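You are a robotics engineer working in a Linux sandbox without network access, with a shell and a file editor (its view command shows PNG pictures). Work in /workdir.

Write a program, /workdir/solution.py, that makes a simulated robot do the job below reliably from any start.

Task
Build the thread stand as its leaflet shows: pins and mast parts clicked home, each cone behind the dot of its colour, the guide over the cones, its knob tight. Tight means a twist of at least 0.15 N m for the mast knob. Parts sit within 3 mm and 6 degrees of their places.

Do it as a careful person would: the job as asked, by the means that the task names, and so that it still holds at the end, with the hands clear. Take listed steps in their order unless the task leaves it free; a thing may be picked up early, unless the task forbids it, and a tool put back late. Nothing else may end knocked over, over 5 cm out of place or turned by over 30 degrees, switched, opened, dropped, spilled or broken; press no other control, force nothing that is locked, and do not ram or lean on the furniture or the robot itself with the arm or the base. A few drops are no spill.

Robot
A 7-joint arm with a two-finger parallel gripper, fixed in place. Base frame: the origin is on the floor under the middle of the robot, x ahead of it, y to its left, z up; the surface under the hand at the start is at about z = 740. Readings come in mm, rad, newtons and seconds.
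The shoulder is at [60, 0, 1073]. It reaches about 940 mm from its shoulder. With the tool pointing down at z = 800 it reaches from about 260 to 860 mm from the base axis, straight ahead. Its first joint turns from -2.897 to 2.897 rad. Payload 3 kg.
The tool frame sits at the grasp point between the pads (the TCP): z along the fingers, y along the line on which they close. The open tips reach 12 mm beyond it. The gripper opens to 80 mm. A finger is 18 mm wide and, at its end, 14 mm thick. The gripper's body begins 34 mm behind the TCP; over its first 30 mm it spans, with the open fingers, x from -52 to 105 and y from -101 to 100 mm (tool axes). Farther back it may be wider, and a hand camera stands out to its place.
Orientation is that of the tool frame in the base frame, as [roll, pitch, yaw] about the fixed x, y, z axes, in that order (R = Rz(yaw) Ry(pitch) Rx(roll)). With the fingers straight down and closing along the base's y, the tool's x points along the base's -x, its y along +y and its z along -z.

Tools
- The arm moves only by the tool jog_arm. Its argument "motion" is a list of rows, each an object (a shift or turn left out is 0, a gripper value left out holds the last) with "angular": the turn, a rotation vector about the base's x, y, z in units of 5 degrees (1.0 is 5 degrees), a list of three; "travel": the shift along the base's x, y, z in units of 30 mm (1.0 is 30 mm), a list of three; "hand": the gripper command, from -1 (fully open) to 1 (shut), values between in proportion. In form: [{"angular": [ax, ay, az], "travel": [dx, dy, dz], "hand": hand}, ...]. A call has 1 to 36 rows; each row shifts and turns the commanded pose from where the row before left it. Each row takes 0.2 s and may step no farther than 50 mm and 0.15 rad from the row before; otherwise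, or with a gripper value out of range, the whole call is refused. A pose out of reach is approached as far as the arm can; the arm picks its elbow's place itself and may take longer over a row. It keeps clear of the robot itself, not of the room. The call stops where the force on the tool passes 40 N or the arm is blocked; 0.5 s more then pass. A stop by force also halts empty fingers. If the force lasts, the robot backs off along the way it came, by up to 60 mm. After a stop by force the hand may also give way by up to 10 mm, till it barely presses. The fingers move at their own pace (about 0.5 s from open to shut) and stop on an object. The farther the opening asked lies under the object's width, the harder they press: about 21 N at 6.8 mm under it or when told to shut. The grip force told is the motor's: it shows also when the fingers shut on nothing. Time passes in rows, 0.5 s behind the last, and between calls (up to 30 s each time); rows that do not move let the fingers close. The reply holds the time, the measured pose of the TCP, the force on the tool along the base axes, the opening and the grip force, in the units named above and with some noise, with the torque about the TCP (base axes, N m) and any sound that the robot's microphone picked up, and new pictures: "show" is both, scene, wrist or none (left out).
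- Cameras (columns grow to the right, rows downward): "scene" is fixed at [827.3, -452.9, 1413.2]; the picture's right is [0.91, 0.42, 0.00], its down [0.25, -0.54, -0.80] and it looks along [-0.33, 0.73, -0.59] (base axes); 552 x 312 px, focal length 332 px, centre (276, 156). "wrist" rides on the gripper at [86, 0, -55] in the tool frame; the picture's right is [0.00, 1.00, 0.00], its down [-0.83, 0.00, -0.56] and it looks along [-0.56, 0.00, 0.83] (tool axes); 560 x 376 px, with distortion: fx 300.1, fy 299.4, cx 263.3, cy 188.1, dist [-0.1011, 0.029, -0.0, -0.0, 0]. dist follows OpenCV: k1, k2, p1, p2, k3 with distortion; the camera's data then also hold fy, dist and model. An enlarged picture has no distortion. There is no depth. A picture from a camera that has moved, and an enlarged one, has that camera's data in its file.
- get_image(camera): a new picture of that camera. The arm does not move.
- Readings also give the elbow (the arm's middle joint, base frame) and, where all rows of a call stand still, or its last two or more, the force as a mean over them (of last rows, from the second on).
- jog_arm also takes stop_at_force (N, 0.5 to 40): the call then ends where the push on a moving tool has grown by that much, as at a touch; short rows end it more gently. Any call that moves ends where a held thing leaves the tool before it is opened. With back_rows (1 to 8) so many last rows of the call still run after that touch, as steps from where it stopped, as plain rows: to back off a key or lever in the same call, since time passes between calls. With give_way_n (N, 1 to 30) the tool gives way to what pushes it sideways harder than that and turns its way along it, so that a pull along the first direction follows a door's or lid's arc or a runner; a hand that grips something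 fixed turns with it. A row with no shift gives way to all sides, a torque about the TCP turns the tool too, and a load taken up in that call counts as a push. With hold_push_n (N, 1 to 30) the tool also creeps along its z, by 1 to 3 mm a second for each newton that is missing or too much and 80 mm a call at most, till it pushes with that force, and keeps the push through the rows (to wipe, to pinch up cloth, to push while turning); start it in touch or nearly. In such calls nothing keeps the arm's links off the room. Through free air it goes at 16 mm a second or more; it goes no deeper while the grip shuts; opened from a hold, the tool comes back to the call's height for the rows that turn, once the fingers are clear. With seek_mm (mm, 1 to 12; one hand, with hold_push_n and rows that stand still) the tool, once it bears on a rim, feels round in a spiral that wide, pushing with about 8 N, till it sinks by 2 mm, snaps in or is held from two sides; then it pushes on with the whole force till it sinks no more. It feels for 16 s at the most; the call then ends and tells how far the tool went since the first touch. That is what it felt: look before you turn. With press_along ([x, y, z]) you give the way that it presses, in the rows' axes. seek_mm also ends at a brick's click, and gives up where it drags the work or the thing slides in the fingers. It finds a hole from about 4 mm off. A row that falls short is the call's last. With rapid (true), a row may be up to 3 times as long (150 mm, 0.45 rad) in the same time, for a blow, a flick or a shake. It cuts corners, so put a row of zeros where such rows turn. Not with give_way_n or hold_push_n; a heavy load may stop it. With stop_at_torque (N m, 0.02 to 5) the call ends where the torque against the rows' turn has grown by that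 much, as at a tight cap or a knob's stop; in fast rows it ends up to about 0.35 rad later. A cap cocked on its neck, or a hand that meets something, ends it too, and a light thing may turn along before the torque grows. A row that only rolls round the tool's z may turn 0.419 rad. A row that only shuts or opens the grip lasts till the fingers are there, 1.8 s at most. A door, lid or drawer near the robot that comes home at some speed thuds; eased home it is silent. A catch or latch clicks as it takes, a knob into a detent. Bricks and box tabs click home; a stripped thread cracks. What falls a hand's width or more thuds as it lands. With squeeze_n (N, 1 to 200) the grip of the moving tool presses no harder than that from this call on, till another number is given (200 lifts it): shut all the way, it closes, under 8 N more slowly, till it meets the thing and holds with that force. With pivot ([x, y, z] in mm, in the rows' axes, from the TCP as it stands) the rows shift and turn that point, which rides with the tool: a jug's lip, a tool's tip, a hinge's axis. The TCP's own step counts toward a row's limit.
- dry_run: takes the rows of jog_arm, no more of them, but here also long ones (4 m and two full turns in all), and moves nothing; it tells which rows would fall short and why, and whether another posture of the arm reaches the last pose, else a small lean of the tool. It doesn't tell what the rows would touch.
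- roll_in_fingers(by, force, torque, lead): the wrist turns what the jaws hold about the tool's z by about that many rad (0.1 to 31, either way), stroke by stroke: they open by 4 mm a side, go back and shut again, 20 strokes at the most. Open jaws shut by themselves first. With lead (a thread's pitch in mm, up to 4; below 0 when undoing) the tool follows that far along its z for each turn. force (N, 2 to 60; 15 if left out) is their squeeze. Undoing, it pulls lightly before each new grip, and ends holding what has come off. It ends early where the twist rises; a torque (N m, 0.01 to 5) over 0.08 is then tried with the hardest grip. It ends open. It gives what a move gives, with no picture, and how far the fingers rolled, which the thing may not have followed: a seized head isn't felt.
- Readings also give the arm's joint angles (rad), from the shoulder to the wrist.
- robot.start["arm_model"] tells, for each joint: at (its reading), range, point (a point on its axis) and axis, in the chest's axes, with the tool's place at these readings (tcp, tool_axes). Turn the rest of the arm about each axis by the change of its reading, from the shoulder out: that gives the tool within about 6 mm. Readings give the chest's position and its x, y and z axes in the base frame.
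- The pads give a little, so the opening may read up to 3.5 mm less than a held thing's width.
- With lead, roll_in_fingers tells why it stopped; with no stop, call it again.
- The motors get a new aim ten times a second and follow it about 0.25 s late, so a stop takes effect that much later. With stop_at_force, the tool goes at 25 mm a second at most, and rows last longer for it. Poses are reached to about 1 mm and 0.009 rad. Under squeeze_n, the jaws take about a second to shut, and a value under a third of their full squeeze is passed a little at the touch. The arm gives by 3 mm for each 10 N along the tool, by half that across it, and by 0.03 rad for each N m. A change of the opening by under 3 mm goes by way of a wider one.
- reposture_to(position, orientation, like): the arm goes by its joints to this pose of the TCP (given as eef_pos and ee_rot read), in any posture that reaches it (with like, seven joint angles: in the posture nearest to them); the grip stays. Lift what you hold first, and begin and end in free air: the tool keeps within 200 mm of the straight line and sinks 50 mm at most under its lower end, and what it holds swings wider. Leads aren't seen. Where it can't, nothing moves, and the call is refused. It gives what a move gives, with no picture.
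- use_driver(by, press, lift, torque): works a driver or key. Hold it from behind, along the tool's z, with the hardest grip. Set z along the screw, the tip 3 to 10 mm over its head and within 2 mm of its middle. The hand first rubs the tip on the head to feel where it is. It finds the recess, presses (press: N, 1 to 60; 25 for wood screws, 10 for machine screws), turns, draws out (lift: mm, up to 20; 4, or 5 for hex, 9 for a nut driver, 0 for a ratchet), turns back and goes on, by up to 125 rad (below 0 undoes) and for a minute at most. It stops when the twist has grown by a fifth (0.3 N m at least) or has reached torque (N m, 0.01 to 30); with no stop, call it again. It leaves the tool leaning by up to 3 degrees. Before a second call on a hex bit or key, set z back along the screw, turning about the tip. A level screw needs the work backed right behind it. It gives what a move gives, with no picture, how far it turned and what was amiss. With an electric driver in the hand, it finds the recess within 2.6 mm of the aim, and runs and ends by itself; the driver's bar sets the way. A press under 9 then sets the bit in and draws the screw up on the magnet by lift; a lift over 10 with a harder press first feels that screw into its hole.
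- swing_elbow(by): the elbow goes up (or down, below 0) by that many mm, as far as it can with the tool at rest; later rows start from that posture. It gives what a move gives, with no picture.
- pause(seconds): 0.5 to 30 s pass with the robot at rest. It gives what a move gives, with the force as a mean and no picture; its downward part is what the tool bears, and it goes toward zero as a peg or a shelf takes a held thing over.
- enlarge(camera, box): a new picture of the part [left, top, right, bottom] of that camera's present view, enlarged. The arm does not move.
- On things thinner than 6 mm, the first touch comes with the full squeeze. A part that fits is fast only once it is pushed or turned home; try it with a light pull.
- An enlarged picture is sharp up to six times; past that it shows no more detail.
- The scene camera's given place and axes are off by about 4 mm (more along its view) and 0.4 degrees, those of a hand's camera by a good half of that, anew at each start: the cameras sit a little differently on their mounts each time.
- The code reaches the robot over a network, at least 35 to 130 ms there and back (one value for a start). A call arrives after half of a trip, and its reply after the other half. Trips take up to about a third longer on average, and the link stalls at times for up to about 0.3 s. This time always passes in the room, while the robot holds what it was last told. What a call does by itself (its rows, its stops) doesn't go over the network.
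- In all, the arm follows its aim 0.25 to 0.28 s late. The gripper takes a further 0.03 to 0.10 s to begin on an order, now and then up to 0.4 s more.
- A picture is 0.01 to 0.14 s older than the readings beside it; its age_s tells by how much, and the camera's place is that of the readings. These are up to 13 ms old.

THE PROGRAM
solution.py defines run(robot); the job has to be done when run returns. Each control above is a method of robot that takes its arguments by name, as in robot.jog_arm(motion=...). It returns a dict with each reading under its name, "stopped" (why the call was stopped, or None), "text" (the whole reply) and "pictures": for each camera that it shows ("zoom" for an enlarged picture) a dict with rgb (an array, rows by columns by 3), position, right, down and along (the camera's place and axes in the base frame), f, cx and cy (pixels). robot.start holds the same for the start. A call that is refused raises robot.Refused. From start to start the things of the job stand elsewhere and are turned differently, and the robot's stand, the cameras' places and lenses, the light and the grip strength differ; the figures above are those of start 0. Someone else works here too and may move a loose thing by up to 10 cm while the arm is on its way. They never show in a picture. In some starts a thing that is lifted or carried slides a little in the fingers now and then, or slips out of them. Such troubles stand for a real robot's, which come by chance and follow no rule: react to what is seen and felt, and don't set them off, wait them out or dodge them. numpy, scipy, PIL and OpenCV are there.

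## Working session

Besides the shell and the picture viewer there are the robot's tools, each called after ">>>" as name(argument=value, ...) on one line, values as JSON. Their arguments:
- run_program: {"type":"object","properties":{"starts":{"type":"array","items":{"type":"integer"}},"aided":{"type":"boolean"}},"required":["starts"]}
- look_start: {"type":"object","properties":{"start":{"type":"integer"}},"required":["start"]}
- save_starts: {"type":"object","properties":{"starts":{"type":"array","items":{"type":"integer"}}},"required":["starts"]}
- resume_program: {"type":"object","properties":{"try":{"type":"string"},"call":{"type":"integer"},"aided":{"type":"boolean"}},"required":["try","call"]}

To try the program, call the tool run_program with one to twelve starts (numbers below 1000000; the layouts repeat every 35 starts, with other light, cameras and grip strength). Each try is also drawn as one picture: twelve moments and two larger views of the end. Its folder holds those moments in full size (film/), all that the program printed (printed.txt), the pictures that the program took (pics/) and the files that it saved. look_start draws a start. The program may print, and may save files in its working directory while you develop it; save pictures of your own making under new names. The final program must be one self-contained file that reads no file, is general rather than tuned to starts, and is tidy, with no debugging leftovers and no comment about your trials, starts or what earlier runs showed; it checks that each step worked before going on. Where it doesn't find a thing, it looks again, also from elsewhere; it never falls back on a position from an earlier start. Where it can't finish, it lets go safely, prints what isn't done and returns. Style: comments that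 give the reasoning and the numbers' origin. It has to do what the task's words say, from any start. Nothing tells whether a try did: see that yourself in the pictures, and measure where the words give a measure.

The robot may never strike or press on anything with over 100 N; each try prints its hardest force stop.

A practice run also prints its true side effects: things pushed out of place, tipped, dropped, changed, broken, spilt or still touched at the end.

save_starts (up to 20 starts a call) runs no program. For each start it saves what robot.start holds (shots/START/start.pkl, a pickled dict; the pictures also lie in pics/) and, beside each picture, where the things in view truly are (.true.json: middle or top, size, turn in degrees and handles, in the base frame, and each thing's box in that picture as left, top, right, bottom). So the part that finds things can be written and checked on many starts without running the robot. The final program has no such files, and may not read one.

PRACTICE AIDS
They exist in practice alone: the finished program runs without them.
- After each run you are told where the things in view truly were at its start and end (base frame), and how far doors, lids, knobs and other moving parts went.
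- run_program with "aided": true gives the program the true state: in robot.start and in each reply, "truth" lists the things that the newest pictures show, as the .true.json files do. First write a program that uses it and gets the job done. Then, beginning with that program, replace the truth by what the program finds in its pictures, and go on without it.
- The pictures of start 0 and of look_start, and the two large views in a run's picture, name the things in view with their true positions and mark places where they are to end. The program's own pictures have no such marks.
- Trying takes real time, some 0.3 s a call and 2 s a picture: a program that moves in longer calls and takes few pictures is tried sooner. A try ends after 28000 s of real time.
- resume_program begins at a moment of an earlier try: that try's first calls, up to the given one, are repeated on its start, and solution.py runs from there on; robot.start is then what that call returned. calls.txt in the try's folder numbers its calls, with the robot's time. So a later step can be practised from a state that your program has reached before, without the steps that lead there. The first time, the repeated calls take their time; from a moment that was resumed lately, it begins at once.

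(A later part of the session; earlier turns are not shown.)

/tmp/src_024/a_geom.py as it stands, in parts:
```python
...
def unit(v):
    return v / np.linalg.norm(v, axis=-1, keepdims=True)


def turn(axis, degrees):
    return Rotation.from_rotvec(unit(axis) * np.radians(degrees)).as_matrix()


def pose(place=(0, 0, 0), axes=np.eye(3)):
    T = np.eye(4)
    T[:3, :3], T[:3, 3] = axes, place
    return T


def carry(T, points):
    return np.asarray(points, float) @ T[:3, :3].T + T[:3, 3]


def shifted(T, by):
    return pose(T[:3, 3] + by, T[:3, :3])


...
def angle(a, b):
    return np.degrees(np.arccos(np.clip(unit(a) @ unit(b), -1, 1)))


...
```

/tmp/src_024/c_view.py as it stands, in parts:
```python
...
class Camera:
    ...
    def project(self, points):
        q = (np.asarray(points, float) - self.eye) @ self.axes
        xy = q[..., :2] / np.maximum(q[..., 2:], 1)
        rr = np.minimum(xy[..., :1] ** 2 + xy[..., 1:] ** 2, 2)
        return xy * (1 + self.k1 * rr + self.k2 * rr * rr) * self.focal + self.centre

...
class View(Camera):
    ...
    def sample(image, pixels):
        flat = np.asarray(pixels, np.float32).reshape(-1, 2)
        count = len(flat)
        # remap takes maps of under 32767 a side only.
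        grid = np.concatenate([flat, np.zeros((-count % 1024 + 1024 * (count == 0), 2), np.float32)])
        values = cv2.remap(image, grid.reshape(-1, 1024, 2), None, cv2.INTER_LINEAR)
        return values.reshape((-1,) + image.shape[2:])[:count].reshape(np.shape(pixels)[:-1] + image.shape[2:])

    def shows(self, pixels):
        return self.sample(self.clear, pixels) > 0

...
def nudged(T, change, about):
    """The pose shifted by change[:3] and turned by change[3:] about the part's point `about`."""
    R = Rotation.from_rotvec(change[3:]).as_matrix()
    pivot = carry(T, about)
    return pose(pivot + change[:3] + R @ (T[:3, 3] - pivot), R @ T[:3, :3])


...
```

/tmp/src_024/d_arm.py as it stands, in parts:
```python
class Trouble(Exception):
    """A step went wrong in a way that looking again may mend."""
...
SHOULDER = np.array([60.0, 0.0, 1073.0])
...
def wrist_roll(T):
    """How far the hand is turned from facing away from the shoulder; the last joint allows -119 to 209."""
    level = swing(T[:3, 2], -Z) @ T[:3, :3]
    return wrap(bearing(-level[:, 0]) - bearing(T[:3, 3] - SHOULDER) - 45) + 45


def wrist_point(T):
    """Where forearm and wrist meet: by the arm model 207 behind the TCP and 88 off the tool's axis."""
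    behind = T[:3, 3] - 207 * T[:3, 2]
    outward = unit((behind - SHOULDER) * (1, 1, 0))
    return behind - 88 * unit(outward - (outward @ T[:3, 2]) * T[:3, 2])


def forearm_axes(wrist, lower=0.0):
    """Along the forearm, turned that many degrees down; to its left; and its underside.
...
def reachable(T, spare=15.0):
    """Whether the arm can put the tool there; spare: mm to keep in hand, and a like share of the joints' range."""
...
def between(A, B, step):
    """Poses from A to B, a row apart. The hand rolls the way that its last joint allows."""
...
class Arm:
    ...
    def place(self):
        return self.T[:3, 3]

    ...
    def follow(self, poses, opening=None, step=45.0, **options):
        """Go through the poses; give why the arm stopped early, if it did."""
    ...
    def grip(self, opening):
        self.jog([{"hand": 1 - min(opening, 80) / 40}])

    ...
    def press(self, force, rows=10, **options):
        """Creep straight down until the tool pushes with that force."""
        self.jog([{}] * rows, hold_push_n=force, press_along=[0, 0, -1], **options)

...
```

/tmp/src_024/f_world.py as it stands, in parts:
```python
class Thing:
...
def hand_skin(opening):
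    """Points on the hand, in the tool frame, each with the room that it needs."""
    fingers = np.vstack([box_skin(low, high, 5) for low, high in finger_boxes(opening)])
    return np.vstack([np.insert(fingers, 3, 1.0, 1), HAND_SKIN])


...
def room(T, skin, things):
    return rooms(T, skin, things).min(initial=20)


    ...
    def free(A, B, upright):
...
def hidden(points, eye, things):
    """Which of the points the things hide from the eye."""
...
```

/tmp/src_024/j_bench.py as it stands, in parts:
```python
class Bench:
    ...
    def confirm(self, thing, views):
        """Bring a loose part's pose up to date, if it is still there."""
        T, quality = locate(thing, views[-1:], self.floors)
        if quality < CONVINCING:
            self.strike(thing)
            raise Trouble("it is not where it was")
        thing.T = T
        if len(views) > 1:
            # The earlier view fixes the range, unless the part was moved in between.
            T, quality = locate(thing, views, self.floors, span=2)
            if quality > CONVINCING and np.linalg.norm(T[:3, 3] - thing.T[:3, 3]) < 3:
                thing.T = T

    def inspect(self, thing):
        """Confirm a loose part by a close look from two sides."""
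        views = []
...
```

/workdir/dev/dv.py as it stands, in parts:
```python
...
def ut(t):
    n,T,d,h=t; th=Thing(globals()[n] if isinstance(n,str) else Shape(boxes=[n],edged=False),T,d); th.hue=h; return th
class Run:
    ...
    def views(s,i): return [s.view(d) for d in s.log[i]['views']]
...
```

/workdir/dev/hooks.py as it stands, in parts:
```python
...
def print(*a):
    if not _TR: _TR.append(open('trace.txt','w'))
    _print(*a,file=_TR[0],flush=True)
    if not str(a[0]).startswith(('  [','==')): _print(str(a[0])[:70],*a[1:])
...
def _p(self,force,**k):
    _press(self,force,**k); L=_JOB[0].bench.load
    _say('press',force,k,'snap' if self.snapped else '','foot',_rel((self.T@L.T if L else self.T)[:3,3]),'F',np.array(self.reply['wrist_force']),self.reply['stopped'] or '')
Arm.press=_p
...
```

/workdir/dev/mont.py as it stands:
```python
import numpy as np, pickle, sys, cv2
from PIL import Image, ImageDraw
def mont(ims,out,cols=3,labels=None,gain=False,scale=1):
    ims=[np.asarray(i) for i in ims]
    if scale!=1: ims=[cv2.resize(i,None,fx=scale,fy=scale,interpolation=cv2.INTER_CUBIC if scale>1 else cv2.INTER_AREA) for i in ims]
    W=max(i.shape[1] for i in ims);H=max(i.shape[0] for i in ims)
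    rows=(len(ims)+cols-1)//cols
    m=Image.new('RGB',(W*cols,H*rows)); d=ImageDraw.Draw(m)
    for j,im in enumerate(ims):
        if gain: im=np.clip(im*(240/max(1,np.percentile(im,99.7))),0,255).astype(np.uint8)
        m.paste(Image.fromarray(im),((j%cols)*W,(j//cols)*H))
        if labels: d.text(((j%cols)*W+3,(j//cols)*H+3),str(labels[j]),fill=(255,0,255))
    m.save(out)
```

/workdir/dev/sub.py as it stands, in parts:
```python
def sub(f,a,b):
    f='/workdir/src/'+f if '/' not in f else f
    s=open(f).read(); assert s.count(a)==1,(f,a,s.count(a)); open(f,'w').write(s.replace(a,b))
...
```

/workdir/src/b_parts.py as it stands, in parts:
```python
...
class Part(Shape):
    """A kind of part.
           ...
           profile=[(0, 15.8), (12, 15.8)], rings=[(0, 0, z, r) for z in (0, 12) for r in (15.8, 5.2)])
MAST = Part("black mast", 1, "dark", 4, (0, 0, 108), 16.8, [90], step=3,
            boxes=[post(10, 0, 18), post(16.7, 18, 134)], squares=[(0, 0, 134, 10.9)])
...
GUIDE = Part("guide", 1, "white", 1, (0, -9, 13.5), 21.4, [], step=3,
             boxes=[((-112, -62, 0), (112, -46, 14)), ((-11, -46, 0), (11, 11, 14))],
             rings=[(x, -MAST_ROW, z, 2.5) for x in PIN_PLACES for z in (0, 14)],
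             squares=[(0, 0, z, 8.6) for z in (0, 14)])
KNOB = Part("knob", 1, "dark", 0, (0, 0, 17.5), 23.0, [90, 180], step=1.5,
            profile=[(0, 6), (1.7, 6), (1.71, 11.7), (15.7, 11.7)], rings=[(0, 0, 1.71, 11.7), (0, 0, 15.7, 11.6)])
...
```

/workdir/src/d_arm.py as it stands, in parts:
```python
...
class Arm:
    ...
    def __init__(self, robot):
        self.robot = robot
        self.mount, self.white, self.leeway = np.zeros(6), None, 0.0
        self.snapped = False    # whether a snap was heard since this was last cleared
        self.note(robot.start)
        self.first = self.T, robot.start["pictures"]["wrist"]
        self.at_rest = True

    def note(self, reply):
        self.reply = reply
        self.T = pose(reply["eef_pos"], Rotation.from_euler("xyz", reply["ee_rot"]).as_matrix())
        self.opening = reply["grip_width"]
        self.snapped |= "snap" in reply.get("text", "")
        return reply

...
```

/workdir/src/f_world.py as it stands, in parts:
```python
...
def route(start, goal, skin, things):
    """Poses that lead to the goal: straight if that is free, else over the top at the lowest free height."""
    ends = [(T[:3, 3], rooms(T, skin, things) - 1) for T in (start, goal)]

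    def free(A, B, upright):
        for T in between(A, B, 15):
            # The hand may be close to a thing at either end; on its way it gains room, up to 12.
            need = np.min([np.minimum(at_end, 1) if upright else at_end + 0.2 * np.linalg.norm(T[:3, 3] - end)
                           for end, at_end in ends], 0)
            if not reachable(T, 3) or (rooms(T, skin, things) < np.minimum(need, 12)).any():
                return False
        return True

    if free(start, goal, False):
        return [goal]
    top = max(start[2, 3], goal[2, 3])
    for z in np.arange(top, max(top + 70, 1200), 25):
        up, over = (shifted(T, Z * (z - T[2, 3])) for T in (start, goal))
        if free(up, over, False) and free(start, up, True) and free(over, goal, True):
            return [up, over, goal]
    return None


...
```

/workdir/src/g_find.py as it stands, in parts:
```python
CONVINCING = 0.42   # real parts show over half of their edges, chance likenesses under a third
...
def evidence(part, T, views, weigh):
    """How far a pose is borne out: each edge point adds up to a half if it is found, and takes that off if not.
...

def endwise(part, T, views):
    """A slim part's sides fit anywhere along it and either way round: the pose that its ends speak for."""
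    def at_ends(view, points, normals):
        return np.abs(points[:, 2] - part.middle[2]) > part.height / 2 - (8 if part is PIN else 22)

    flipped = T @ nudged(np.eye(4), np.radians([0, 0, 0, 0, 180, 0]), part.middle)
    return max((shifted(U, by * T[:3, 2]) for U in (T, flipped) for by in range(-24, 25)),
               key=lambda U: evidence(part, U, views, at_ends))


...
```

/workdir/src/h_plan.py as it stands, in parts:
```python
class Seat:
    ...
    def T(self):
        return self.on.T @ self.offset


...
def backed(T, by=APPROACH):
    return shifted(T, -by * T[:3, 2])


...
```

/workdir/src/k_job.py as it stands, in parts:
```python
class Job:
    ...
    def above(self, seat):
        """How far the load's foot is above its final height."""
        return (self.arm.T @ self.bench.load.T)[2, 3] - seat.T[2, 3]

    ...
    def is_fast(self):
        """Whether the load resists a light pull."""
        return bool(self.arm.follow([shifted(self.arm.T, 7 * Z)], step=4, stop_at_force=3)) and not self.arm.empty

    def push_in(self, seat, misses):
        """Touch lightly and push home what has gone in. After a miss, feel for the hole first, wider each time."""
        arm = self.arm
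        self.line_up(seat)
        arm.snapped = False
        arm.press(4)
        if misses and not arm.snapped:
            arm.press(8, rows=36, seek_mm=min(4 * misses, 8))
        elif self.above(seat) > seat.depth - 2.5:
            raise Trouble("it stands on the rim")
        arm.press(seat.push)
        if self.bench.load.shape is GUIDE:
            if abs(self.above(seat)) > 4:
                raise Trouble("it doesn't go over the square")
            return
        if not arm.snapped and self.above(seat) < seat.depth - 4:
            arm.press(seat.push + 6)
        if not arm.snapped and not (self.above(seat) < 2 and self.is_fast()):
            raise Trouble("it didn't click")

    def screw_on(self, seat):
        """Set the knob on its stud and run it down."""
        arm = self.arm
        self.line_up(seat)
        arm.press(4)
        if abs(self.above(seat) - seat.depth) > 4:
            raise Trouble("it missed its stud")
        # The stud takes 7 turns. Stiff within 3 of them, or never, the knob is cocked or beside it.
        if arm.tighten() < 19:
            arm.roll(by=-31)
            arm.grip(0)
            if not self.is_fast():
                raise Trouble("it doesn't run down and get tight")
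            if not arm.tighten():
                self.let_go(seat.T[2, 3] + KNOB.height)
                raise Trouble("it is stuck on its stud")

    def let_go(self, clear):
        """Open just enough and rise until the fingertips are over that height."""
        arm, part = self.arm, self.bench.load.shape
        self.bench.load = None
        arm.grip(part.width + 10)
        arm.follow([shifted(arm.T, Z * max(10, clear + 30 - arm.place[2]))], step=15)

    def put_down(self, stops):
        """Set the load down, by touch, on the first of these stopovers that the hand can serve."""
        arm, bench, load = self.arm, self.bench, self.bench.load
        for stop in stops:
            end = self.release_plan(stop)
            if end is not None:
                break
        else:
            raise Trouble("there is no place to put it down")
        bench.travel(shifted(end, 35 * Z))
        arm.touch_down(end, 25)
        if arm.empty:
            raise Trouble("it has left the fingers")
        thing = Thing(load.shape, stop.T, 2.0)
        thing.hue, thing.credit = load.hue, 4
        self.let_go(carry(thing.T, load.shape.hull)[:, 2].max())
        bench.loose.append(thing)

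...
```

View /workdir/pics/a.png

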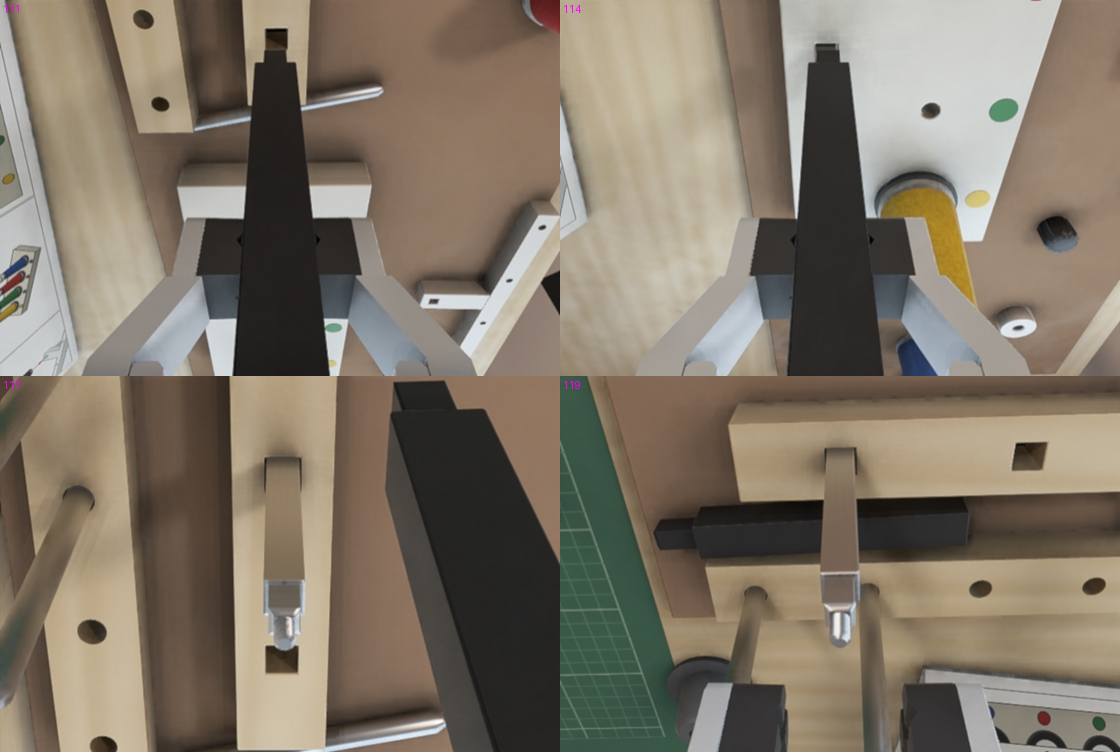

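```bash
cd /workdir; grep -vE "target|discover [0-4] | plan " runs/026_start1/trace.txt | awk '/\[603 /{p=1} p' | cut -c1-150 | head -40; cat > /tmp/v.py <<'E'
exec(open('/workdir/dev/dv.py').read())
R=Run('026_start1')
idx=[i for i,e in enumerate(R.log) if e['k'] in('locate','held') and e['shape']=='KNOB']
print(idx)
ims=[]
for i in (160,170,173,192,206,209)+tuple(j for j in idx if j>209)[:6]:
    v=R.views(i)[-1]; im=np.clip(v.rgb*(255/max(1,np.percentile(v.rgb,99))),0,255)
    ims.append(cv2.resize((255*(im/255)**0.6).astype(np.uint8),(373,250)))
mont(ims,'/workdir/pics/a.png',3,list((160,170,173,192,206,209)+tuple(j for j in idx if j>209)[:6]))
E
python3 /tmp/v.py
```

```text
  [603 981s] ! jog_arm stopped in row 7: the force on the tool changed by as much as was asked; the commanded pose now lies on the row's line, as far 
  [608 990s] locate 214 KNOB 1 q0.65 [ 142.8 -136.6   -8.7] d [-0.7 -0.1 -0. ] tilt 90.0
  [611 994s] locate 216 KNOB 1 q0.70 [ 142.5 -135.5   -9. ] d [ 0.6  0.9 -0.3] tilt 92.5
  [611 994s] locate 217 KNOB 2 q0.62 [ 142.7 -136.5   -8.7] d [-0.6 -0.9  0.3] tilt 90.0
  [619 1004s] held 219 q37/65 foot [-10.8  -0.3  13.6] d [-0.9  1.4 -1.1] turn 0.3 w22.4
  [621 1009s] SHORT row 1 [0.22, 0.49, -0.22, 2.26, 0.95, 1.28, 0.32]
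  [623 1012s] ! jog_arm stopped in row 6: the force on the tool changed by as much as was asked; the commanded pose now lies on the row's line, as far
  [628 1021s] locate 221 KNOB 1 q0.58 [  65.3 -144.4  -20.3] d [ 1.2 -1.8  0. ] tilt 0.0
  [631 1024s] locate 223 KNOB 1 q0.60 [  65.  -143.8  -20.3] d [0.1 0.7 0. ] tilt 0.0
  [631 1024s] locate 224 KNOB 2 q0.57 [  65.2 -144.1  -20.3] d [-0.1 -0.4  0. ] tilt 0.0
  [649 1044s] held 226 q20/72 foot [ 0.8 -0.2 16.1] d [ 0.8 -0.  -1.7] turn 2.5 w22.7
  [655 1051s] held 227 q48/84 foot [ 0.8 -0.5 16.5] d [ 0.  -0.3  0.4] turn 0.1 w22.7
  [659 1054s] held 229 q46/79 foot [ 0.8 -0.2 16.1] d [-0.   0.3 -0.5] turn 0.0 w22.7
  [668 1066s] press 4 {}  foot [  2.4  53.  214.6] F [ 0.1 -0.7  3. ] 
  [669 1066s] ! roll_in_fingers the grip shut on nothing heard: thud at [562.3 313.7 995.9] F [ 0.   0.3 -0.5] w 0.0 1.92
  [670 1085s] ! roll_in_fingers the jaws are shut, and hold nothing  at [562.3 313.7 995.9] F [1.2 0.4 0.7] w 0.0 0.0
knob: it doesn't run down and get tight
  [684 1107s] discover 231 knob True 1/1 [(158, 41, -8, 144)] [50, 41, 41, 38] 20s
  [687 1127s] locate 239 KNOB 1 q0.42 [159.6  43.6  -4.5] d [ 5.9 -3.2 -3. ] tilt 180.0
knob: it is not where it was
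  [699 1143s] discover 240 knob True 0/1 [] [47, 47, 43, 43] 15s
  [701 1155s] SHORT row 1 [0.37, -0.31, 0.37, 2.51, -0.03, 0.67, -2.64]
  [725 1185s] discover 241 knob True 1/1 [(-348, -232, -15, 58)] [60, 55, 55, 49] 40s
  [728 1216s] locate 245 KNOB 1 q0.61 [-351.6 -227.4  -19.2] d [-3.7  1.4  0.2] tilt 65.9
  [731 1225s] locate 247 KNOB 1 q0.05 [-352.3 -228.1  -18.5] d [-1.  -0.1  0.7] tilt 67.0
knob: it is not where it was
  [743 1242s] discover 248 knob True 0/1 [] [31, 27, 21, 21] 5s
  [763 1270s] SHORT row 1 [0.32, 0.49, -0.5, 1.59, 0.24, 0.85, -3.12]
  [768 1276s] discover 249 knob True 1/1 [(-352, -234, -19, 56)] [57, 57, 55, 50] 33s
  [771 1304s] locate 253 KNOB 1 q0.31 [-352.8 -232.3  -19.1] d [-3.6 -2.7  4.3] tilt 65.4
knob: it is not where it was
  [776 1309s] SHORT row 1 [1.24, -0.5, 0.36, 2.78, -0.33, 0.87, -1.35]
  [780 1317s] SHORT row 1 [1.49, -0.61, 0.19, 2.89, 0.14, 0.86, 1.03]
  [786 1330s] discover 254 knob True 0/1 [] [35, 33, 28, 25] 3s
  [788 1335s] SHORT row 1 [1.15, -0.3, -0.39, 2.51, -0.17, 0.63, -3.04]
  [807 1356s] SHORT row 1 [0.29, 0.5, -0.47, 1.57, 0.33, 0.86, -3.42]
  [812 1363s] discover 255 knob True 0/1 [] [46, 46, 45, 43] 25s
  [814 1388s] SHORT row 1 [1.19, -0.58, 0.41, 2.86, -0.29, 0.72, -1.65]
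  [818 1396s] SHORT row 1 [1.5, -0.61, 0.17, 2.89, 0.13, 0.86, 1.03]
  [822 1403s] SHORT row 1 [1.54, -0.64, -0.36, 2.9, -0.28, 0.88, -0.93]
[158, 160, 161, 163, 168, 170, 171, 173, 190, 192, 193, 204, 206, 207, 209, 214, 216, 217, 219, 221, 223, 224, 226, 227, 229, 239, 245, 247, 253, 265, 266, 267, 275, 276, 277, 285, 286, 287, 295, 296, 297, 305, 306, 307, 315, 316, 317, 325, 326, 327, 333]
```

View /workdir/pics/a.png

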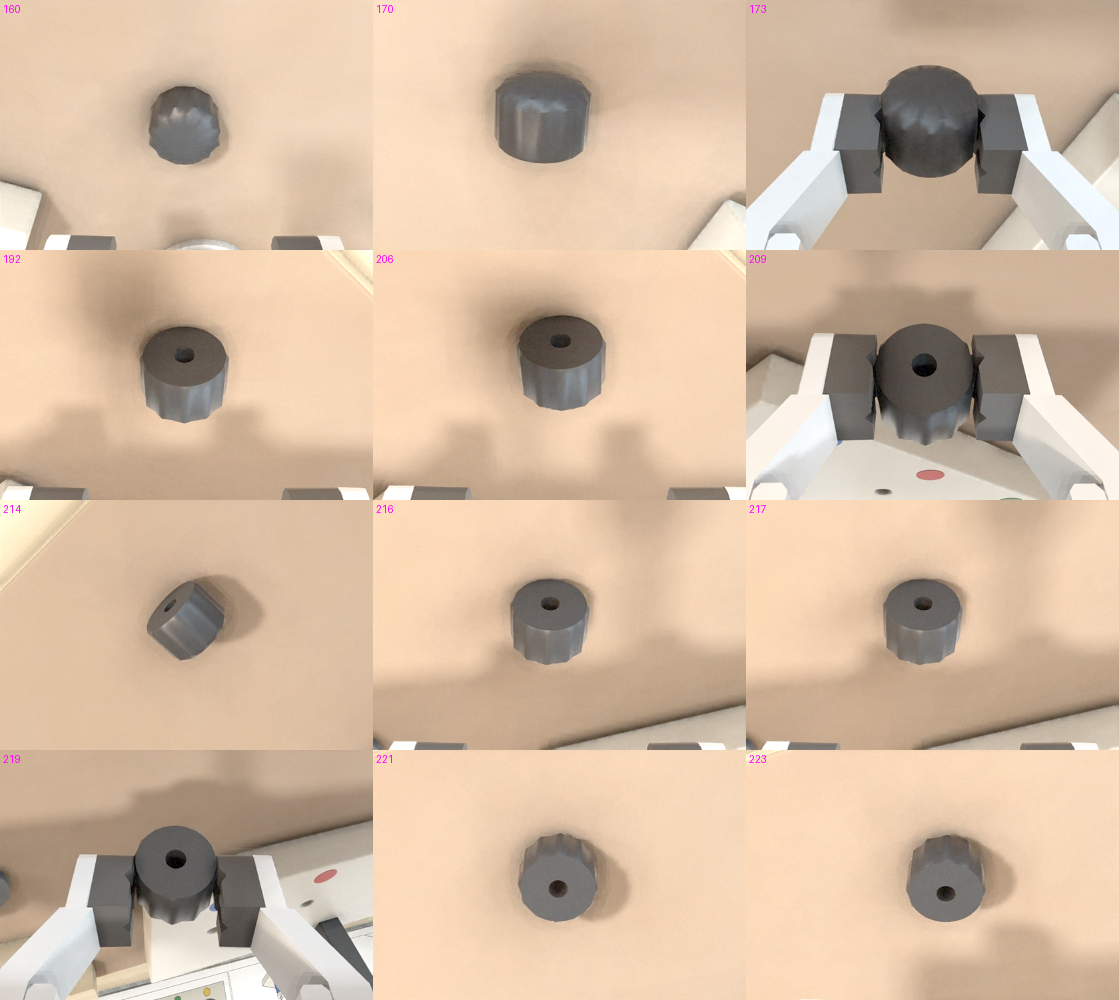

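```bash
cd /workdir; cat src/c_view.py | sed -n 1,130p; grep -n -B4 -A2 "no free way" runs/026_start7/trace.txt | cut -c1-150 | head -40
```

```text
# Brightness and two hue channels; hue counts double, since shadows leave it alone.
CONTRAST = np.float32([[1 / 3, 1.4, -0.8], [1 / 3, 0, 1.6], [1 / 3, -1.4, -0.8]])


class Camera:
    """A picture's camera. mount: the correction of its place and its turn, in its own axes."""

    def __init__(self, picture, mount):
        self.picture = picture
        self.size = np.array(picture["rgb"].shape[1::-1])
        # The given centre counts from a pixel's corner, OpenCV from its middle.
        self.centre = np.array([picture["cx"], picture["cy"]]) - 0.5
        self.focal = np.array([picture["f"], picture.get("fy", picture["f"])])
        self.k1, self.k2 = picture.get("dist", (0, 0))[:2]
        u, _, v = np.linalg.svd(np.array([picture["right"], picture["down"], picture["along"]], float).T)
        self.given_axes = u @ v
        self.remount(mount)

    def remount(self, mount):
        self.eye = np.array(self.picture["position"]) + self.given_axes @ mount[:3]
        self.axes = self.given_axes @ Rotation.from_rotvec(mount[3:6]).as_matrix()

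    def project(self, points):
        q = (np.asarray(points, float) - self.eye) @ self.axes
        xy = q[..., :2] / np.maximum(q[..., 2:], 1)
        rr = np.minimum(xy[..., :1] ** 2 + xy[..., 1:] ** 2, 2)
        return xy * (1 + self.k1 * rr + self.k2 * rr * rr) * self.focal + self.centre

    def ray(self, pixels):
        xy = bent = (np.asarray(pixels, float) - self.centre) / self.focal
        for _ in range(8):
            rr = (xy * xy).sum(-1, keepdims=True)
            xy = bent / (1 + self.k1 * rr + self.k2 * rr * rr)
        return np.concatenate([xy, np.ones_like(xy[..., :1])], -1) @ self.axes.T

    def on_level(self, pixels, z):
        way = self.ray(pixels)
        return self.eye + way * (z - self.eye[2]) / np.minimum(way[..., 2:], -1e-3)

    def scale(self, point):
        """Pixels for each mm at this point."""
        return self.focal[0] / max((point - self.eye) @ self.axes[:, 2], 1)


class View(Camera):
    """A picture taken with the tool at a known pose, so that the fingers can be left out of it."""

    def __init__(self, picture, mount, tool=None, opening=80.0):
        super().__init__(picture, mount)
        self.rgb = np.asarray(picture["rgb"])
        # Edges count by their ratio, the same in light and shade; the offset keeps grain down.
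        self.lifted = self.rgb + np.float32(4 + 0.2 * self.rgb.mean())
        self.clear = np.ones(self.rgb.shape[:2], np.uint8)
        if tool is not None:
            for low, high in finger_boxes(opening):
                corners = carry(tool, lattice(*zip(np.subtract(low, 0.8), np.add(high, 0.8))))
                cv2.fillConvexPoly(self.clear, cv2.convexHull(self.project(corners).astype(np.int32)), 0)
        self.white = None    # the plate's colour in this camera
        self.leeway = 0.0    # by how much the colour classes are widened
        self.screen = []     # things that may hide what is looked for
        self._fields = {}

    def within(self, frame):
        """The same picture, with its camera given in another frame and nothing in the way."""
        view = copy.copy(self)
        view.eye, view.axes = (self.eye - frame[:3, 3]) @ frame[:3, :3], frame[:3, :3].T @ self.axes
        view.screen = []
        return view

    def unexplained(self, things):
        """The same picture with the edges of these things blanked out, so that they can't pass for a new one."""
        view = copy.copy(self)
        marks = np.zeros_like(self.clear)
        for thing in things:
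            pixels = self.outline(Shape(thing.shape.profile, thing.shape.boxes), thing.T)[1].round().astype(int)
            marks[tuple(pixels[((pixels >= 0) & (pixels < self.size)).all(1)].T[::-1])] = 1
        view.clear, view._fields = self.clear & ~cv2.dilate(marks, np.ones((4, 4), np.uint8)), {}
        return view

    def plan_view(self, corner, count, pitch):
        """The picture laid onto the level plane through corner: colours and where they are valid."""
        grid = lattice(np.arange(count[0]), np.arange(count[1]), [0]).reshape(*count, 3) * pitch + corner
        pixels = self.project(grid)
        return self.sample(self.rgb, pixels).astype(np.float32), self.shows(pixels)

    @staticmethod
    def sample(image, pixels):
        flat = np.asarray(pixels, np.float32).reshape(-1, 2)
        count = len(flat)
        # remap takes maps of under 32767 a side only.
        grid = np.concatenate([flat, np.zeros((-count % 1024 + 1024 * (count == 0), 2), np.float32)])
        values = cv2.remap(image, grid.reshape(-1, 1024, 2), None, cv2.INTER_LINEAR)
        return values.reshape((-1,) + image.shape[2:])[:count].reshape(np.shape(pixels)[:-1] + image.shape[2:])

    def shows(self, pixels):
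        return self.sample(self.clear, pixels) > 0

    def smooth(self, blur):
        if ("smooth", blur) not in self._fields:
            self._fields["smooth", blur] = cv2.GaussianBlur(self.lifted, (0, 0), blur)
        return self._fields["smooth", blur]

    def tone(self, colours):
        """Against the plate's white, as logarithms: brightness, red over blue, green over both."""
        r, g, b = np.moveaxis(np.log((colours + 3.0) / (self.white + 3.0)), -1, 0)
        return (r + g + b) / 3, r - b, 2 * g - r - b

    def paint(self, name):
        """How well each pixel fits a colour class, 0 to 1.

        The limits lie between the parts and what is around them: wood and board are redder
        than white by 0.17 to 0.45, the mat is greener by 0.5, and thread is off by 0.8 or more.
        """
        if name not in self._fields:
            light, red, green = self.tone(cv2.GaussianBlur(self.rgb.astype(np.float32), (0, 0), 0.8))
            if name == "thread":
                margins = [(np.hypot(red, green) - 0.68) / 2]
            elif name == "brown":
                margins = [0.3 * red - green - 0.055, red - 0.12]
            elif name == "wood":
                margins = [0.055 - 0.3 * red + green, red - 0.12, (light + 0.7) / 2]
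            elif name == "grey":
                margins = [0.14 - red, red + 0.3, 0.2 - np.abs(green)]
            elif name == "white":
                margins = [(light + 0.6) / 2, np.interp(light, (-0.5, -0.1), (0.15, 0.1)) - red, red + 0.3,
                           0.2 - np.abs(green)]
            else:
                margins = [(-0.45 - light) / 2, np.interp(light, (-1.6, -1.1), (0.32, 0.14)) - red, red + 0.45,
                           0.22 - np.abs(green)]
            fit = 0.5 + (np.min(margins, 0) + self.leeway) / 0.08
197-  [564 873s] plan 154 knob 0.0  BOARD roll -62 tilt 11 side -4 pitch -80 open 37 0.5s
198-  [567 878s] locate 155 KNOB 1 q0.70 [-81.  -94.7  -8.3] d [ 1.  -1.3 -1.6] tilt 87.4
199-  [567 878s] locate 156 KNOB 2 q0.54 [-82.1 -95.2  -6.7] d [-1.1  0.4  1.6] tilt 90.0
200-  [567 878s] plan 157 knob 0.0  BOARD roll -62 tilt 11 side -4 pitch -80 open 37 0.3s
201:knob: no free way
202-  [570 882s] plan 158 knob 0  EXTENSION NONE 0.7s
203-  [570 882s] plan 159 knob 0  None roll 118 tilt 11 side 4 pitch 80 open 37 0.3s
204-  [570 882s] plan 160 knob 0  BOARD roll -62 tilt 11 side -4 pitch -80 open 37 0.3s
205-  [573 887s] locate 161 KNOB 1 q0.60 [-82.6 -94.8  -6.7] d [-0.1  0.7  0. ] tilt 90.0
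206-  [573 887s] plan 162 knob 0.0  BOARD roll -62 tilt 11 side -4 pitch -80 open 37 0.8s
207:knob: no free way
208-  [576 891s] plan 163 knob 0  EXTENSION NONE 0.3s
209-  [576 891s] plan 164 knob 0  None roll 118 tilt 11 side 4 pitch 80 open 37 0.2s
210-  [576 891s] plan 165 knob 0  BOARD roll -62 tilt 11 side -4 pitch -80 open 37 0.4s
211-  [579 894s] locate 166 KNOB 1 q0.62 [-82.5 -94.8  -6.7] d [ 0.  -0.1  0. ] tilt 90.0
212-  [579 894s] plan 167 knob 0.0  BOARD roll -62 tilt 11 side -4 pitch -80 open 37 0.4s
213:knob: no free way
214-  [582 898s] plan 168 knob 0  EXTENSION NONE 0.5s
215-  [582 898s] plan 169 knob 0  None roll 118 tilt 11 side 4 pitch 80 open 37 0.4s
216-  [582 898s] plan 170 knob 0  BOARD roll -62 tilt 11 side -4 pitch -80 open 37 0.5s
217-  [585 900s] locate 171 KNOB 1 q0.61 [-82.4 -94.8  -6.7] d [ 0.1 -0.1 -0. ] tilt 90.0
218-  [585 900s] plan 172 knob 0.0  BOARD roll -63 tilt 11 side -4 pitch -80 open 37 0.7s
219:knob: no free way
220-  [598 922s] discover 173 knob True 0/1 [] [70, 70, 49, 39] 10s
221-  [622 955s] discover 174 knob True 1/1 [(-90, -100, -6, 87)] [73, 72, 59, 40] 33s
--
228-  [628 986s] locate 181 KNOB 2 q0.63 [-82.5 -95.3  -6.1] d [-0.6  0.9  0.7] tilt 88.2
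229-  [628 986s] plan 182 knob 0.0  BOARD NONE 0.5s
230-  [628 986s] plan 183 knob -3  BOARD roll -61 tilt 19 side -14 pitch -75 open 37 0.6s
231-  [644 1004s] held 184 q27/57 foot [-10.1  -0.6  14.1] d [ 0.1 -1.4  0.9] turn 0.3 w22.6
232:knob: no free way
233:knob: no free way
234-  [651 1016s] ! jog_arm stopped in row 7: the force on the tool changed by as much as was asked; the commanded pose now lies on the row's line, as
235-  [653 1020s] plan 185 knob 0  EXTENSION roll -64 tilt 0 side 0 pitch 0 open 37 0.3s
```

```bash
cd /workdir; export OMP_NUM_THREADS=1; cat > /tmp/v.py <<'E'
exec(open('/workdir/dev/dv.py').read())
R=Run('026_start7')
J={j[0]:j for j in R.joints}
for i,n in ((162,573),(167,579)):
    e=R.log[i]; j=J[max(k for k in J if k<=n)]
    A=pose(j[1],Rotation.from_euler('xyz',j[2]).as_matrix()); B=backed(e['r'][0])
    things=[ut(t) for t in e['floors']+e['others']]
    print(A[:3,3],wrist_roll(A),angle(A[:3,2],-Z),B[:3,3],wrist_roll(B),angle(B[:3,2],-Z),reachable(A,3),reachable(B,3),reachable(B,5),reachable(B,15))
    print(math.dist(wrist_point(B),SHOULDER), forearm_axes(wrist_point(B),12)@B[:3,2])
    top=max(A[2,3],B[2,3])
    for z in np.arange(top,1200,50):
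        up,over=(shifted(T,Z*(z-T[2,3])) for T in (A,B))
        print(z,[sum(not reachable(T,3) for T in between(P,Q,15)) for P,Q in ((A,up),(up,over),(over,B))], [round(min(room(T,hand_skin(80),things) for T in between(P,Q,15))) for P,Q in ((A,up),(up,over),(over,B))])
E
python3 /tmp/v.py
```

```text
[334.3 343.3 933. ] 8.69868042174295 8.079216841741735 [342.55 382.24 820.46] -63.24645776187117 10.655591985972096 True True True True
387.82407591298215 [ 0.92 -0.18  0.35]
933.0 [0, 0, 0] [20, 19, 0]
983.0 [0, 0, 0] [20, 20, 0]
1033.0 [0, 0, 0] [20, 20, 0]
1083.0 [0, 0, 0] [20, 20, 0]
1133.0 [0, 0, 0] [20, 20, 0]
1183.0 [0, 0, 0] [20, 20, 0]
[334.  342.6 930.6] 8.323655602897475 8.594847719215304 [342.63 382.27 820.46] -63.593391797495144 10.655628235982213 True True True True
388.12008629744173 [ 0.92 -0.18  0.35]
930.6 [0, 0, 0] [20, 19, 0]
980.6 [0, 0, 0] [20, 20, 0]
1030.6 [0, 0, 0] [20, 20, 0]
1080.6 [0, 0, 0] [20, 20, 0]
1130.6 [0, 0, 0] [20, 20, 0]
1180.6 [0, 0, 0] [20, 20, 0]
```

```bash
cd /workdir; cp -r src /tmp/src_026; cat dev/sub.py; cat > /tmp/e1.py <<'E'
exec(open('/workdir/dev/sub.py').read())
sub('f_world','''    for z in np.arange(top, max(top + 70, 1200), 25):
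        up, over = (shifted(T, Z * (z - T[2, 3])) for T in (start, goal))
        if free(up, over, False) and free(start, up, True) and free(over, goal, True):
            return [up, over, goal]
    return None
''','''    # The way up and down is plumb, unless something overhangs an end.
    for slants in [Z], [Z] + [Z + 0.25 * turn(Z, by) @ X for by in range(0, 360, 45)]:
        for z in np.arange(top, max(top + 70, 1200), 25):
            exits = [[shifted(T, slant * (z - T[2, 3])) for slant in slants] for T in (start, goal)]
            up = next((T for T in exits[0] if free(start, T, True)), None)
            over = next((T for T in exits[1] if free(T, goal, True)), None)
            if up is not None and over is not None and free(up, over, False):
                return [up, over, goal]
    return None
''')
sub('g_find','''    flipped = T @ nudged(np.eye(4), np.radians([0, 0, 0, 0, 180, 0]), part.middle)
    return max((shifted(U, by * T[:3, 2]) for U in (T, flipped) for by in range(-24, 25)),
               key=lambda U: evidence(part, U, views, at_ends))
''','''    return max((shifted(U, by * T[:3, 2]) for U in (T, flipped(part, T)) for by in range(-24, 25)),
               key=lambda U: evidence(part, U, views, at_ends))


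def bore_shows(T, views):
    """The knob's outline is the same either way up, but its bore is a dark spot in its underside.

    Above 0 if the views bear out the pose, below 0 if they show the knob the other way up.
    """
    circle = np.array([turn(Z, by) @ X for by in range(0, 360, 30)])
    vote = 0.0
    for view, (z, outward) in itertools.product(views, ((1.7, -1), (KNOB.height, 1))):
        face = carry(T, np.stack([circle, 6 * circle]) + z * Z)
        facing = outward * unit(view.eye - face[0, 0]) @ T[:3, 2]
        if facing > 0.3 and view.shows(view.project(face)).all() and not hidden(face[0], view.eye, view.screen).any():
            middle, around_it = np.median(view.sample(view.lifted, view.project(face)).mean(-1), 1)
            vote += outward * facing * (middle / around_it - 0.85)
    return vote
''')
sub('g_find','''def endwise(part, T, views):''','''def flipped(part, T):
    return T @ nudged(np.eye(4), np.radians([0, 0, 0, 0, 180, 0]), (part.low + part.high) / 2)


def endwise(part, T, views):''')
E
python3 /tmp/e1.py; export OMP_NUM_THREADS=1; cat > /tmp/v.py <<'E'
exec(open('/workdir/dev/dv.py').read())
def ratios(T,views):
    circle = np.array([turn(Z, by) @ X for by in range(0, 360, 30)]); out=[]
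    for view, (z, outward) in itertools.product(views, ((1.7, -1), (KNOB.height, 1))):
        face = carry(T, np.stack([circle, 6 * circle]) + z * Z)
        facing = outward * unit(view.eye - face[0, 0]) @ T[:3, 2]
        if facing > 0.3 and view.shows(view.project(face)).all():
            m,a=np.median(view.sample(view.lifted, view.project(face)).mean(-1), 1)
            out.append('%s%.1f:%.2f'%('T' if outward>0 else 'b',facing,m/a))
    return out
for r in sorted(glob.glob('/workdir/runs/02[3-6]_start*/log.pkl')):
    n=r.split('/')[-2]; R=Run(n)
    o=[]
    for i,e in enumerate(R.log):
        if e['k']=='locate' and e['shape']=='KNOB' and len(e['views'])==1 and e['q']>.42:
            o.append('%d[%d]%s'%(i,angle(e['T'][:3,2],Z),','.join(ratios(e['T'],R.views(i)))))
    print(n,' '.join(o[:16]))
E
python3 /tmp/v.py; grep -n "middle" src/a_geom.py
```

```text
def sub(f,a,b):
    f='/workdir/src/'+f if '/' not in f else f
    s=open(f).read(); assert s.count(a)==1,(f,a,s.count(a)); open(f,'w').write(s.replace(a,b))
def cut(f,a,b,new):
    f='/workdir/src/'+f if '/' not in f else f
    s=open(f).read(); i=s.index(a); j=s.index(b,i+1) if b else len(s); open(f,'w').write(s[:i]+new+s[j:])
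023_start1 
023_start2 
023_start6 
023_start7 
024_start0 227[4]T0.9:1.01 229[1]T0.8:0.99 232[3]T0.8:1.02
024_start11 249[0]T0.9:1.01 251[2]T0.8:0.99
024_start14 
024_start15 222[0]T0.9:0.98 224[2]T0.8:1.01
024_start16 
024_start17 242[3]T0.9:1.01 244[0]T0.7:1.00
024_start18 222[4]T0.9:1.02 224[0]T0.8:1.04
024_start4 19[0]T0.9:1.00 21[2]T0.9:1.00 234[6]T0.9:0.95 236[2]T0.7:0.98
025_start1 70[0]T0.9:1.01 72[3]T0.8:1.03
025_start2 72[0]T0.9:0.97 74[0]T0.8:1.00
025_start3 70[0]T0.9:0.98 72[0]T0.8:0.98
025_start5 72[8]T1.0:1.06 79[9]T1.0:1.07 85[3]T0.9:0.98 87[0]T0.9:1.00 90[5]T0.9:1.01 93[2]T0.9:1.00 98[3]T0.9:0.97 100[2]T0.8:1.02
025_start6 70[3]T0.9:0.99 72[2]T0.8:0.99
025_start7 72[0]T0.9:1.02 74[0]T0.8:1.00
026_start1 158[0]T0.9:0.96 160[0]T0.8:0.99 168[89] 170[90]b0.4:1.00 190[90]b0.4:0.99 192[92]T0.7:0.74 204[95] 206[92]T0.6:0.71 214[90] 216[92]T0.7:0.64 221[0]T0.9:0.48 223[0]T0.8:0.48 245[65] 265[89] 266[89]T0.4:0.98 275[89]T0.4:0.99
026_start2 142[0]T0.9:0.98 144[0]T0.8:0.99
026_start3 175[0]T0.9:0.99 177[0]T0.8:1.00 185[0]T0.9:0.93 187[0]T0.7:1.23 206[85] 208[87]T0.7:1.01 213[0]T0.9:1.00 215[0]T0.8:1.00
026_start5 141[0]T0.9:1.02 143[0]T0.8:1.03 146[0]T0.8:1.00 166[94]b0.4:0.97 167[95] 177[93] 178[94]b0.4:0.97 188[94]b0.4:0.95 189[95] 199[95] 200[94]b0.4:0.97 210[94]b0.4:0.93 211[95] 221[95] 222[94]b0.4:0.96 232[94]b0.4:0.97
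026_start6 
026_start7 140[0]T0.9:1.01 142[0]T0.8:0.99 153[89] 155[87]T0.7:0.96 161[89] 166[90] 171[89] 178[89] 180[89]T0.7:0.98 186[0]T0.9:0.98 188[0]T0.8:1.00
12:# has its origin in the middle of its foot and z up its axis.
115:        self.middle = (self.low + self.high) / 2Traceback (most recent call last):
  File "/tmp/e1.py", line 2, in <module>
    sub('f_world','''    for z in np.arange(top, max(top + 70, 1200), 25):
    ~~~^^^^^^^^^^^^^^^^^^^^^^^^^^^^^^^^^^^^^^^^^^^^^^^^^^^^^^^^^^^^^^^^^^^
            up, over = (shifted(T, Z * (z - T[2, 3])) for T in (start, goal))
            ^^^^^^^^^^^^^^^^^^^^^^^^^^^^^^^^^^^^^^^^^^^^^^^^^^^^^^^^^^^^^^^^^
    ...<11 lines>...
        return None
        ^^^^^^^^^^^
    ''')
    ^^^^
  File "<string>", line 3, in sub
FileNotFoundError: [Errno 2] No such file or directory: '/workdir/src/f_world'
```

```bash
cd /workdir; sed -i "s/sub('f_world'/sub('f_world.py'/; s/sub('g_find'/sub('g_find.py'/; s/(part.low + part.high) \/ 2)/part.middle)/" /tmp/e1.py; cat >> /tmp/e1.py <<'E'
sub('j_bench.py','''            if quality > CONVINCING and np.linalg.norm(T[:3, 3] - thing.T[:3, 3]) < 3:
                thing.T = T
''','''            if quality > CONVINCING and np.linalg.norm(T[:3, 3] - thing.T[:3, 3]) < 3:
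                thing.T = T
        if thing.shape is KNOB and bore_shows(thing.T, views) < 0:
            thing.T = flipped(KNOB, thing.T)
''')
sub('g_find.py','''            middle, around_it = np.median(view.sample(view.lifted, view.project(face)).mean(-1), 1)
            vote += outward * facing * (middle / around_it - 0.85)
''','''            middle, rim = np.median(view.sample(view.lifted, view.project(face)).mean(-1), 1)
            vote += outward * facing * (middle / rim - 0.85)    # a bore has under 3/4 of its rim's brightness
''')
sub('b_parts.py','''MAST = Part("black mast", 1, "dark", 4, (0, 0, 108), 16.8, [90], step=3,''','''# The pads take the mast below its socket, which is 20 deep and has thin walls.
MAST = Part("black mast", 1, "dark", 4, (0, 0, 104.5), 16.8, [90], step=3,''')
sub('d_arm.py','''        self.snapped = False    # whether a snap was heard since this was last cleared
''','''        self.heard = set()      # the sounds of a part going home or coming out, since this was last cleared
''')
sub('d_arm.py','''        self.snapped |= "snap" in reply.get("text", "")
''','''        self.heard |= {sound for sound in ("snap", "pop") if sound in reply.get("text", "")}
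''')
cut('k_job.py','''        arm.snapped = False
''','''    def screw_on(''','''        arm.heard.clear()
        arm.press(4)
        if self.above(seat) < -8:
            raise Trouble("it has gone past its seat")
        if misses and not arm.heard:
            arm.press(8, rows=36, seek_mm=min(4 * misses, 8))
        elif self.above(seat) > seat.depth - 2.5:
            raise Trouble("it stands on the rim")
        arm.press(seat.push)
        if self.bench.load.shape is GUIDE:
            if abs(self.above(seat)) > 4:
                raise Trouble("it doesn't go over the square")
            return
        if not arm.heard and self.above(seat) < seat.depth - 4:
            arm.press(seat.push + 6)
        if arm.heard != {"snap"} and not (-8 < self.above(seat) < 2 and self.is_fast()):
            raise Trouble("it didn't click")

''')
cut('k_job.py','''    def let_go(''','''    def put_down(''','''    def let_go(self, clear):
        """Open just enough and rise until the fingertips are over that height."""
        arm, load = self.arm, self.bench.load
        self.bench.load = None
        arm.heard.clear()
        arm.grip(load.shape.width + 10)
        arm.follow([shifted(arm.T, Z * max(10, clear + 30 - arm.place[2]))], step=15)
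        if "pop" in arm.heard:
            # It has caught on a finger. Shut, the fingers either hold it again or find it gone.
            arm.grip(0)
            self.bench.load = load
            raise Trouble("it has come out again")

''')
E
python3 /tmp/e1.py; sed -i "s/'snap' if self.snapped else ''/self.heard or ''/" dev/hooks.py; grep -n snapped src/* dev/*.py; awk 'length>120{print FILENAME": "FNR": "$0}' src/*; grep -h "press" runs/024_start*/trace.txt | grep -v snap | grep "press 4" | awk '{print}' | cut -c1-100 | shuf -n 12 --random-source=/bin/ls
```

```text
src/e_plate.py: 83:         score += ((view.sample(brown, inner) - view.sample(brown, outer)) * view.shows(inner) * view.shows(outer)).sum(1)
src/g_find.py: 120:             if len(tried) < 2 * count + 5 and vacant(thing, others) and all(math.dist(thing.middle, p) > 7 for p in tried):
src/g_find.py: 199:     guesses = best_places([level], peaks=1 if part.paint else 3) + ([] if floors else centred(part, thing.middle, [level]))
src/g_find.py: 249:     slide = max(np.arange(-slid - 6, 34 - slid, 0.7), key=lambda by: telling(shifted(before, by * down)) - min(abs(by), 2))
src/j_bench.py: 118:         for x, y in ((-130, -90), (-370, -90), (-370, 130), (-130, 130), (130, 130), (390, 130), (390, -90), (130, -90)):
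src/k_job.py: 44:                        and math.dist(other.middle, thing.middle) < 200), key=lambda other: math.dist(other.middle, thing.middle))
src/k_job.py: 103:             if len(views) > 1 and np.linalg.norm(start[:3, 3] - arm.place) < 12 and angle(start[:3, 0], arm.T[:3, 0]) < 20:
src/k_job.py: 597:             stops = [Seat(bench.board, place, 0, fall=6) for place in bench.free_places(part, upright, bench.things()[2:])]
  [782 1040s] press 4 {}  foot [ -1.3  54.4 206.5] F [ 0.3 -0.7  5.4] 
  [240 334s] press 4 {}  foot [97.9  0.2 -8.7] F [0.6 0.4 0.8] 
  [137 193s] press 4 {}  foot [35.2  1.7 -5.1] F [-0.3 -1.1  2. ] 
  [807 993s] press 4 {}  foot [ -2.8  50.2 104.8] F [-0.4 -0.6 -0.4] 
  [761 1033s] press 4 {}  foot [  1.   54.4 199.2] F [-1.4  0.5  3.4] 
  [744 1022s] press 4 {}  foot [  2.5  56.2 198.2] F [ 0.   2.4 -0.1] 
  [148 205s] press 4 {}  foot [34.2 -1.2 -4.7] F [-0.6 -0.9  1.8] 
  [747 1018s] press 4 {}  foot [  1.1  54.4 199.4] F [-0.3  0.5  2.9] 
  [806 1092s] press 4 {}  foot [  0.7  53.7 204.7] F [-0.6 -0.7  2.6] 
  [113 167s] press 4 {}  foot [-35.7  -0.1  -9.2] F [0.1 0.3 2.9] 
  [704 967s] press 4 {}  foot [  2.2  55.4 105.2] F [ 0.2 -0.4 -0.9] 
  [196 280s] press 4 {}  foot [32.2  0.4 -8.8] F [0.2 0.5 1.5] 
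```

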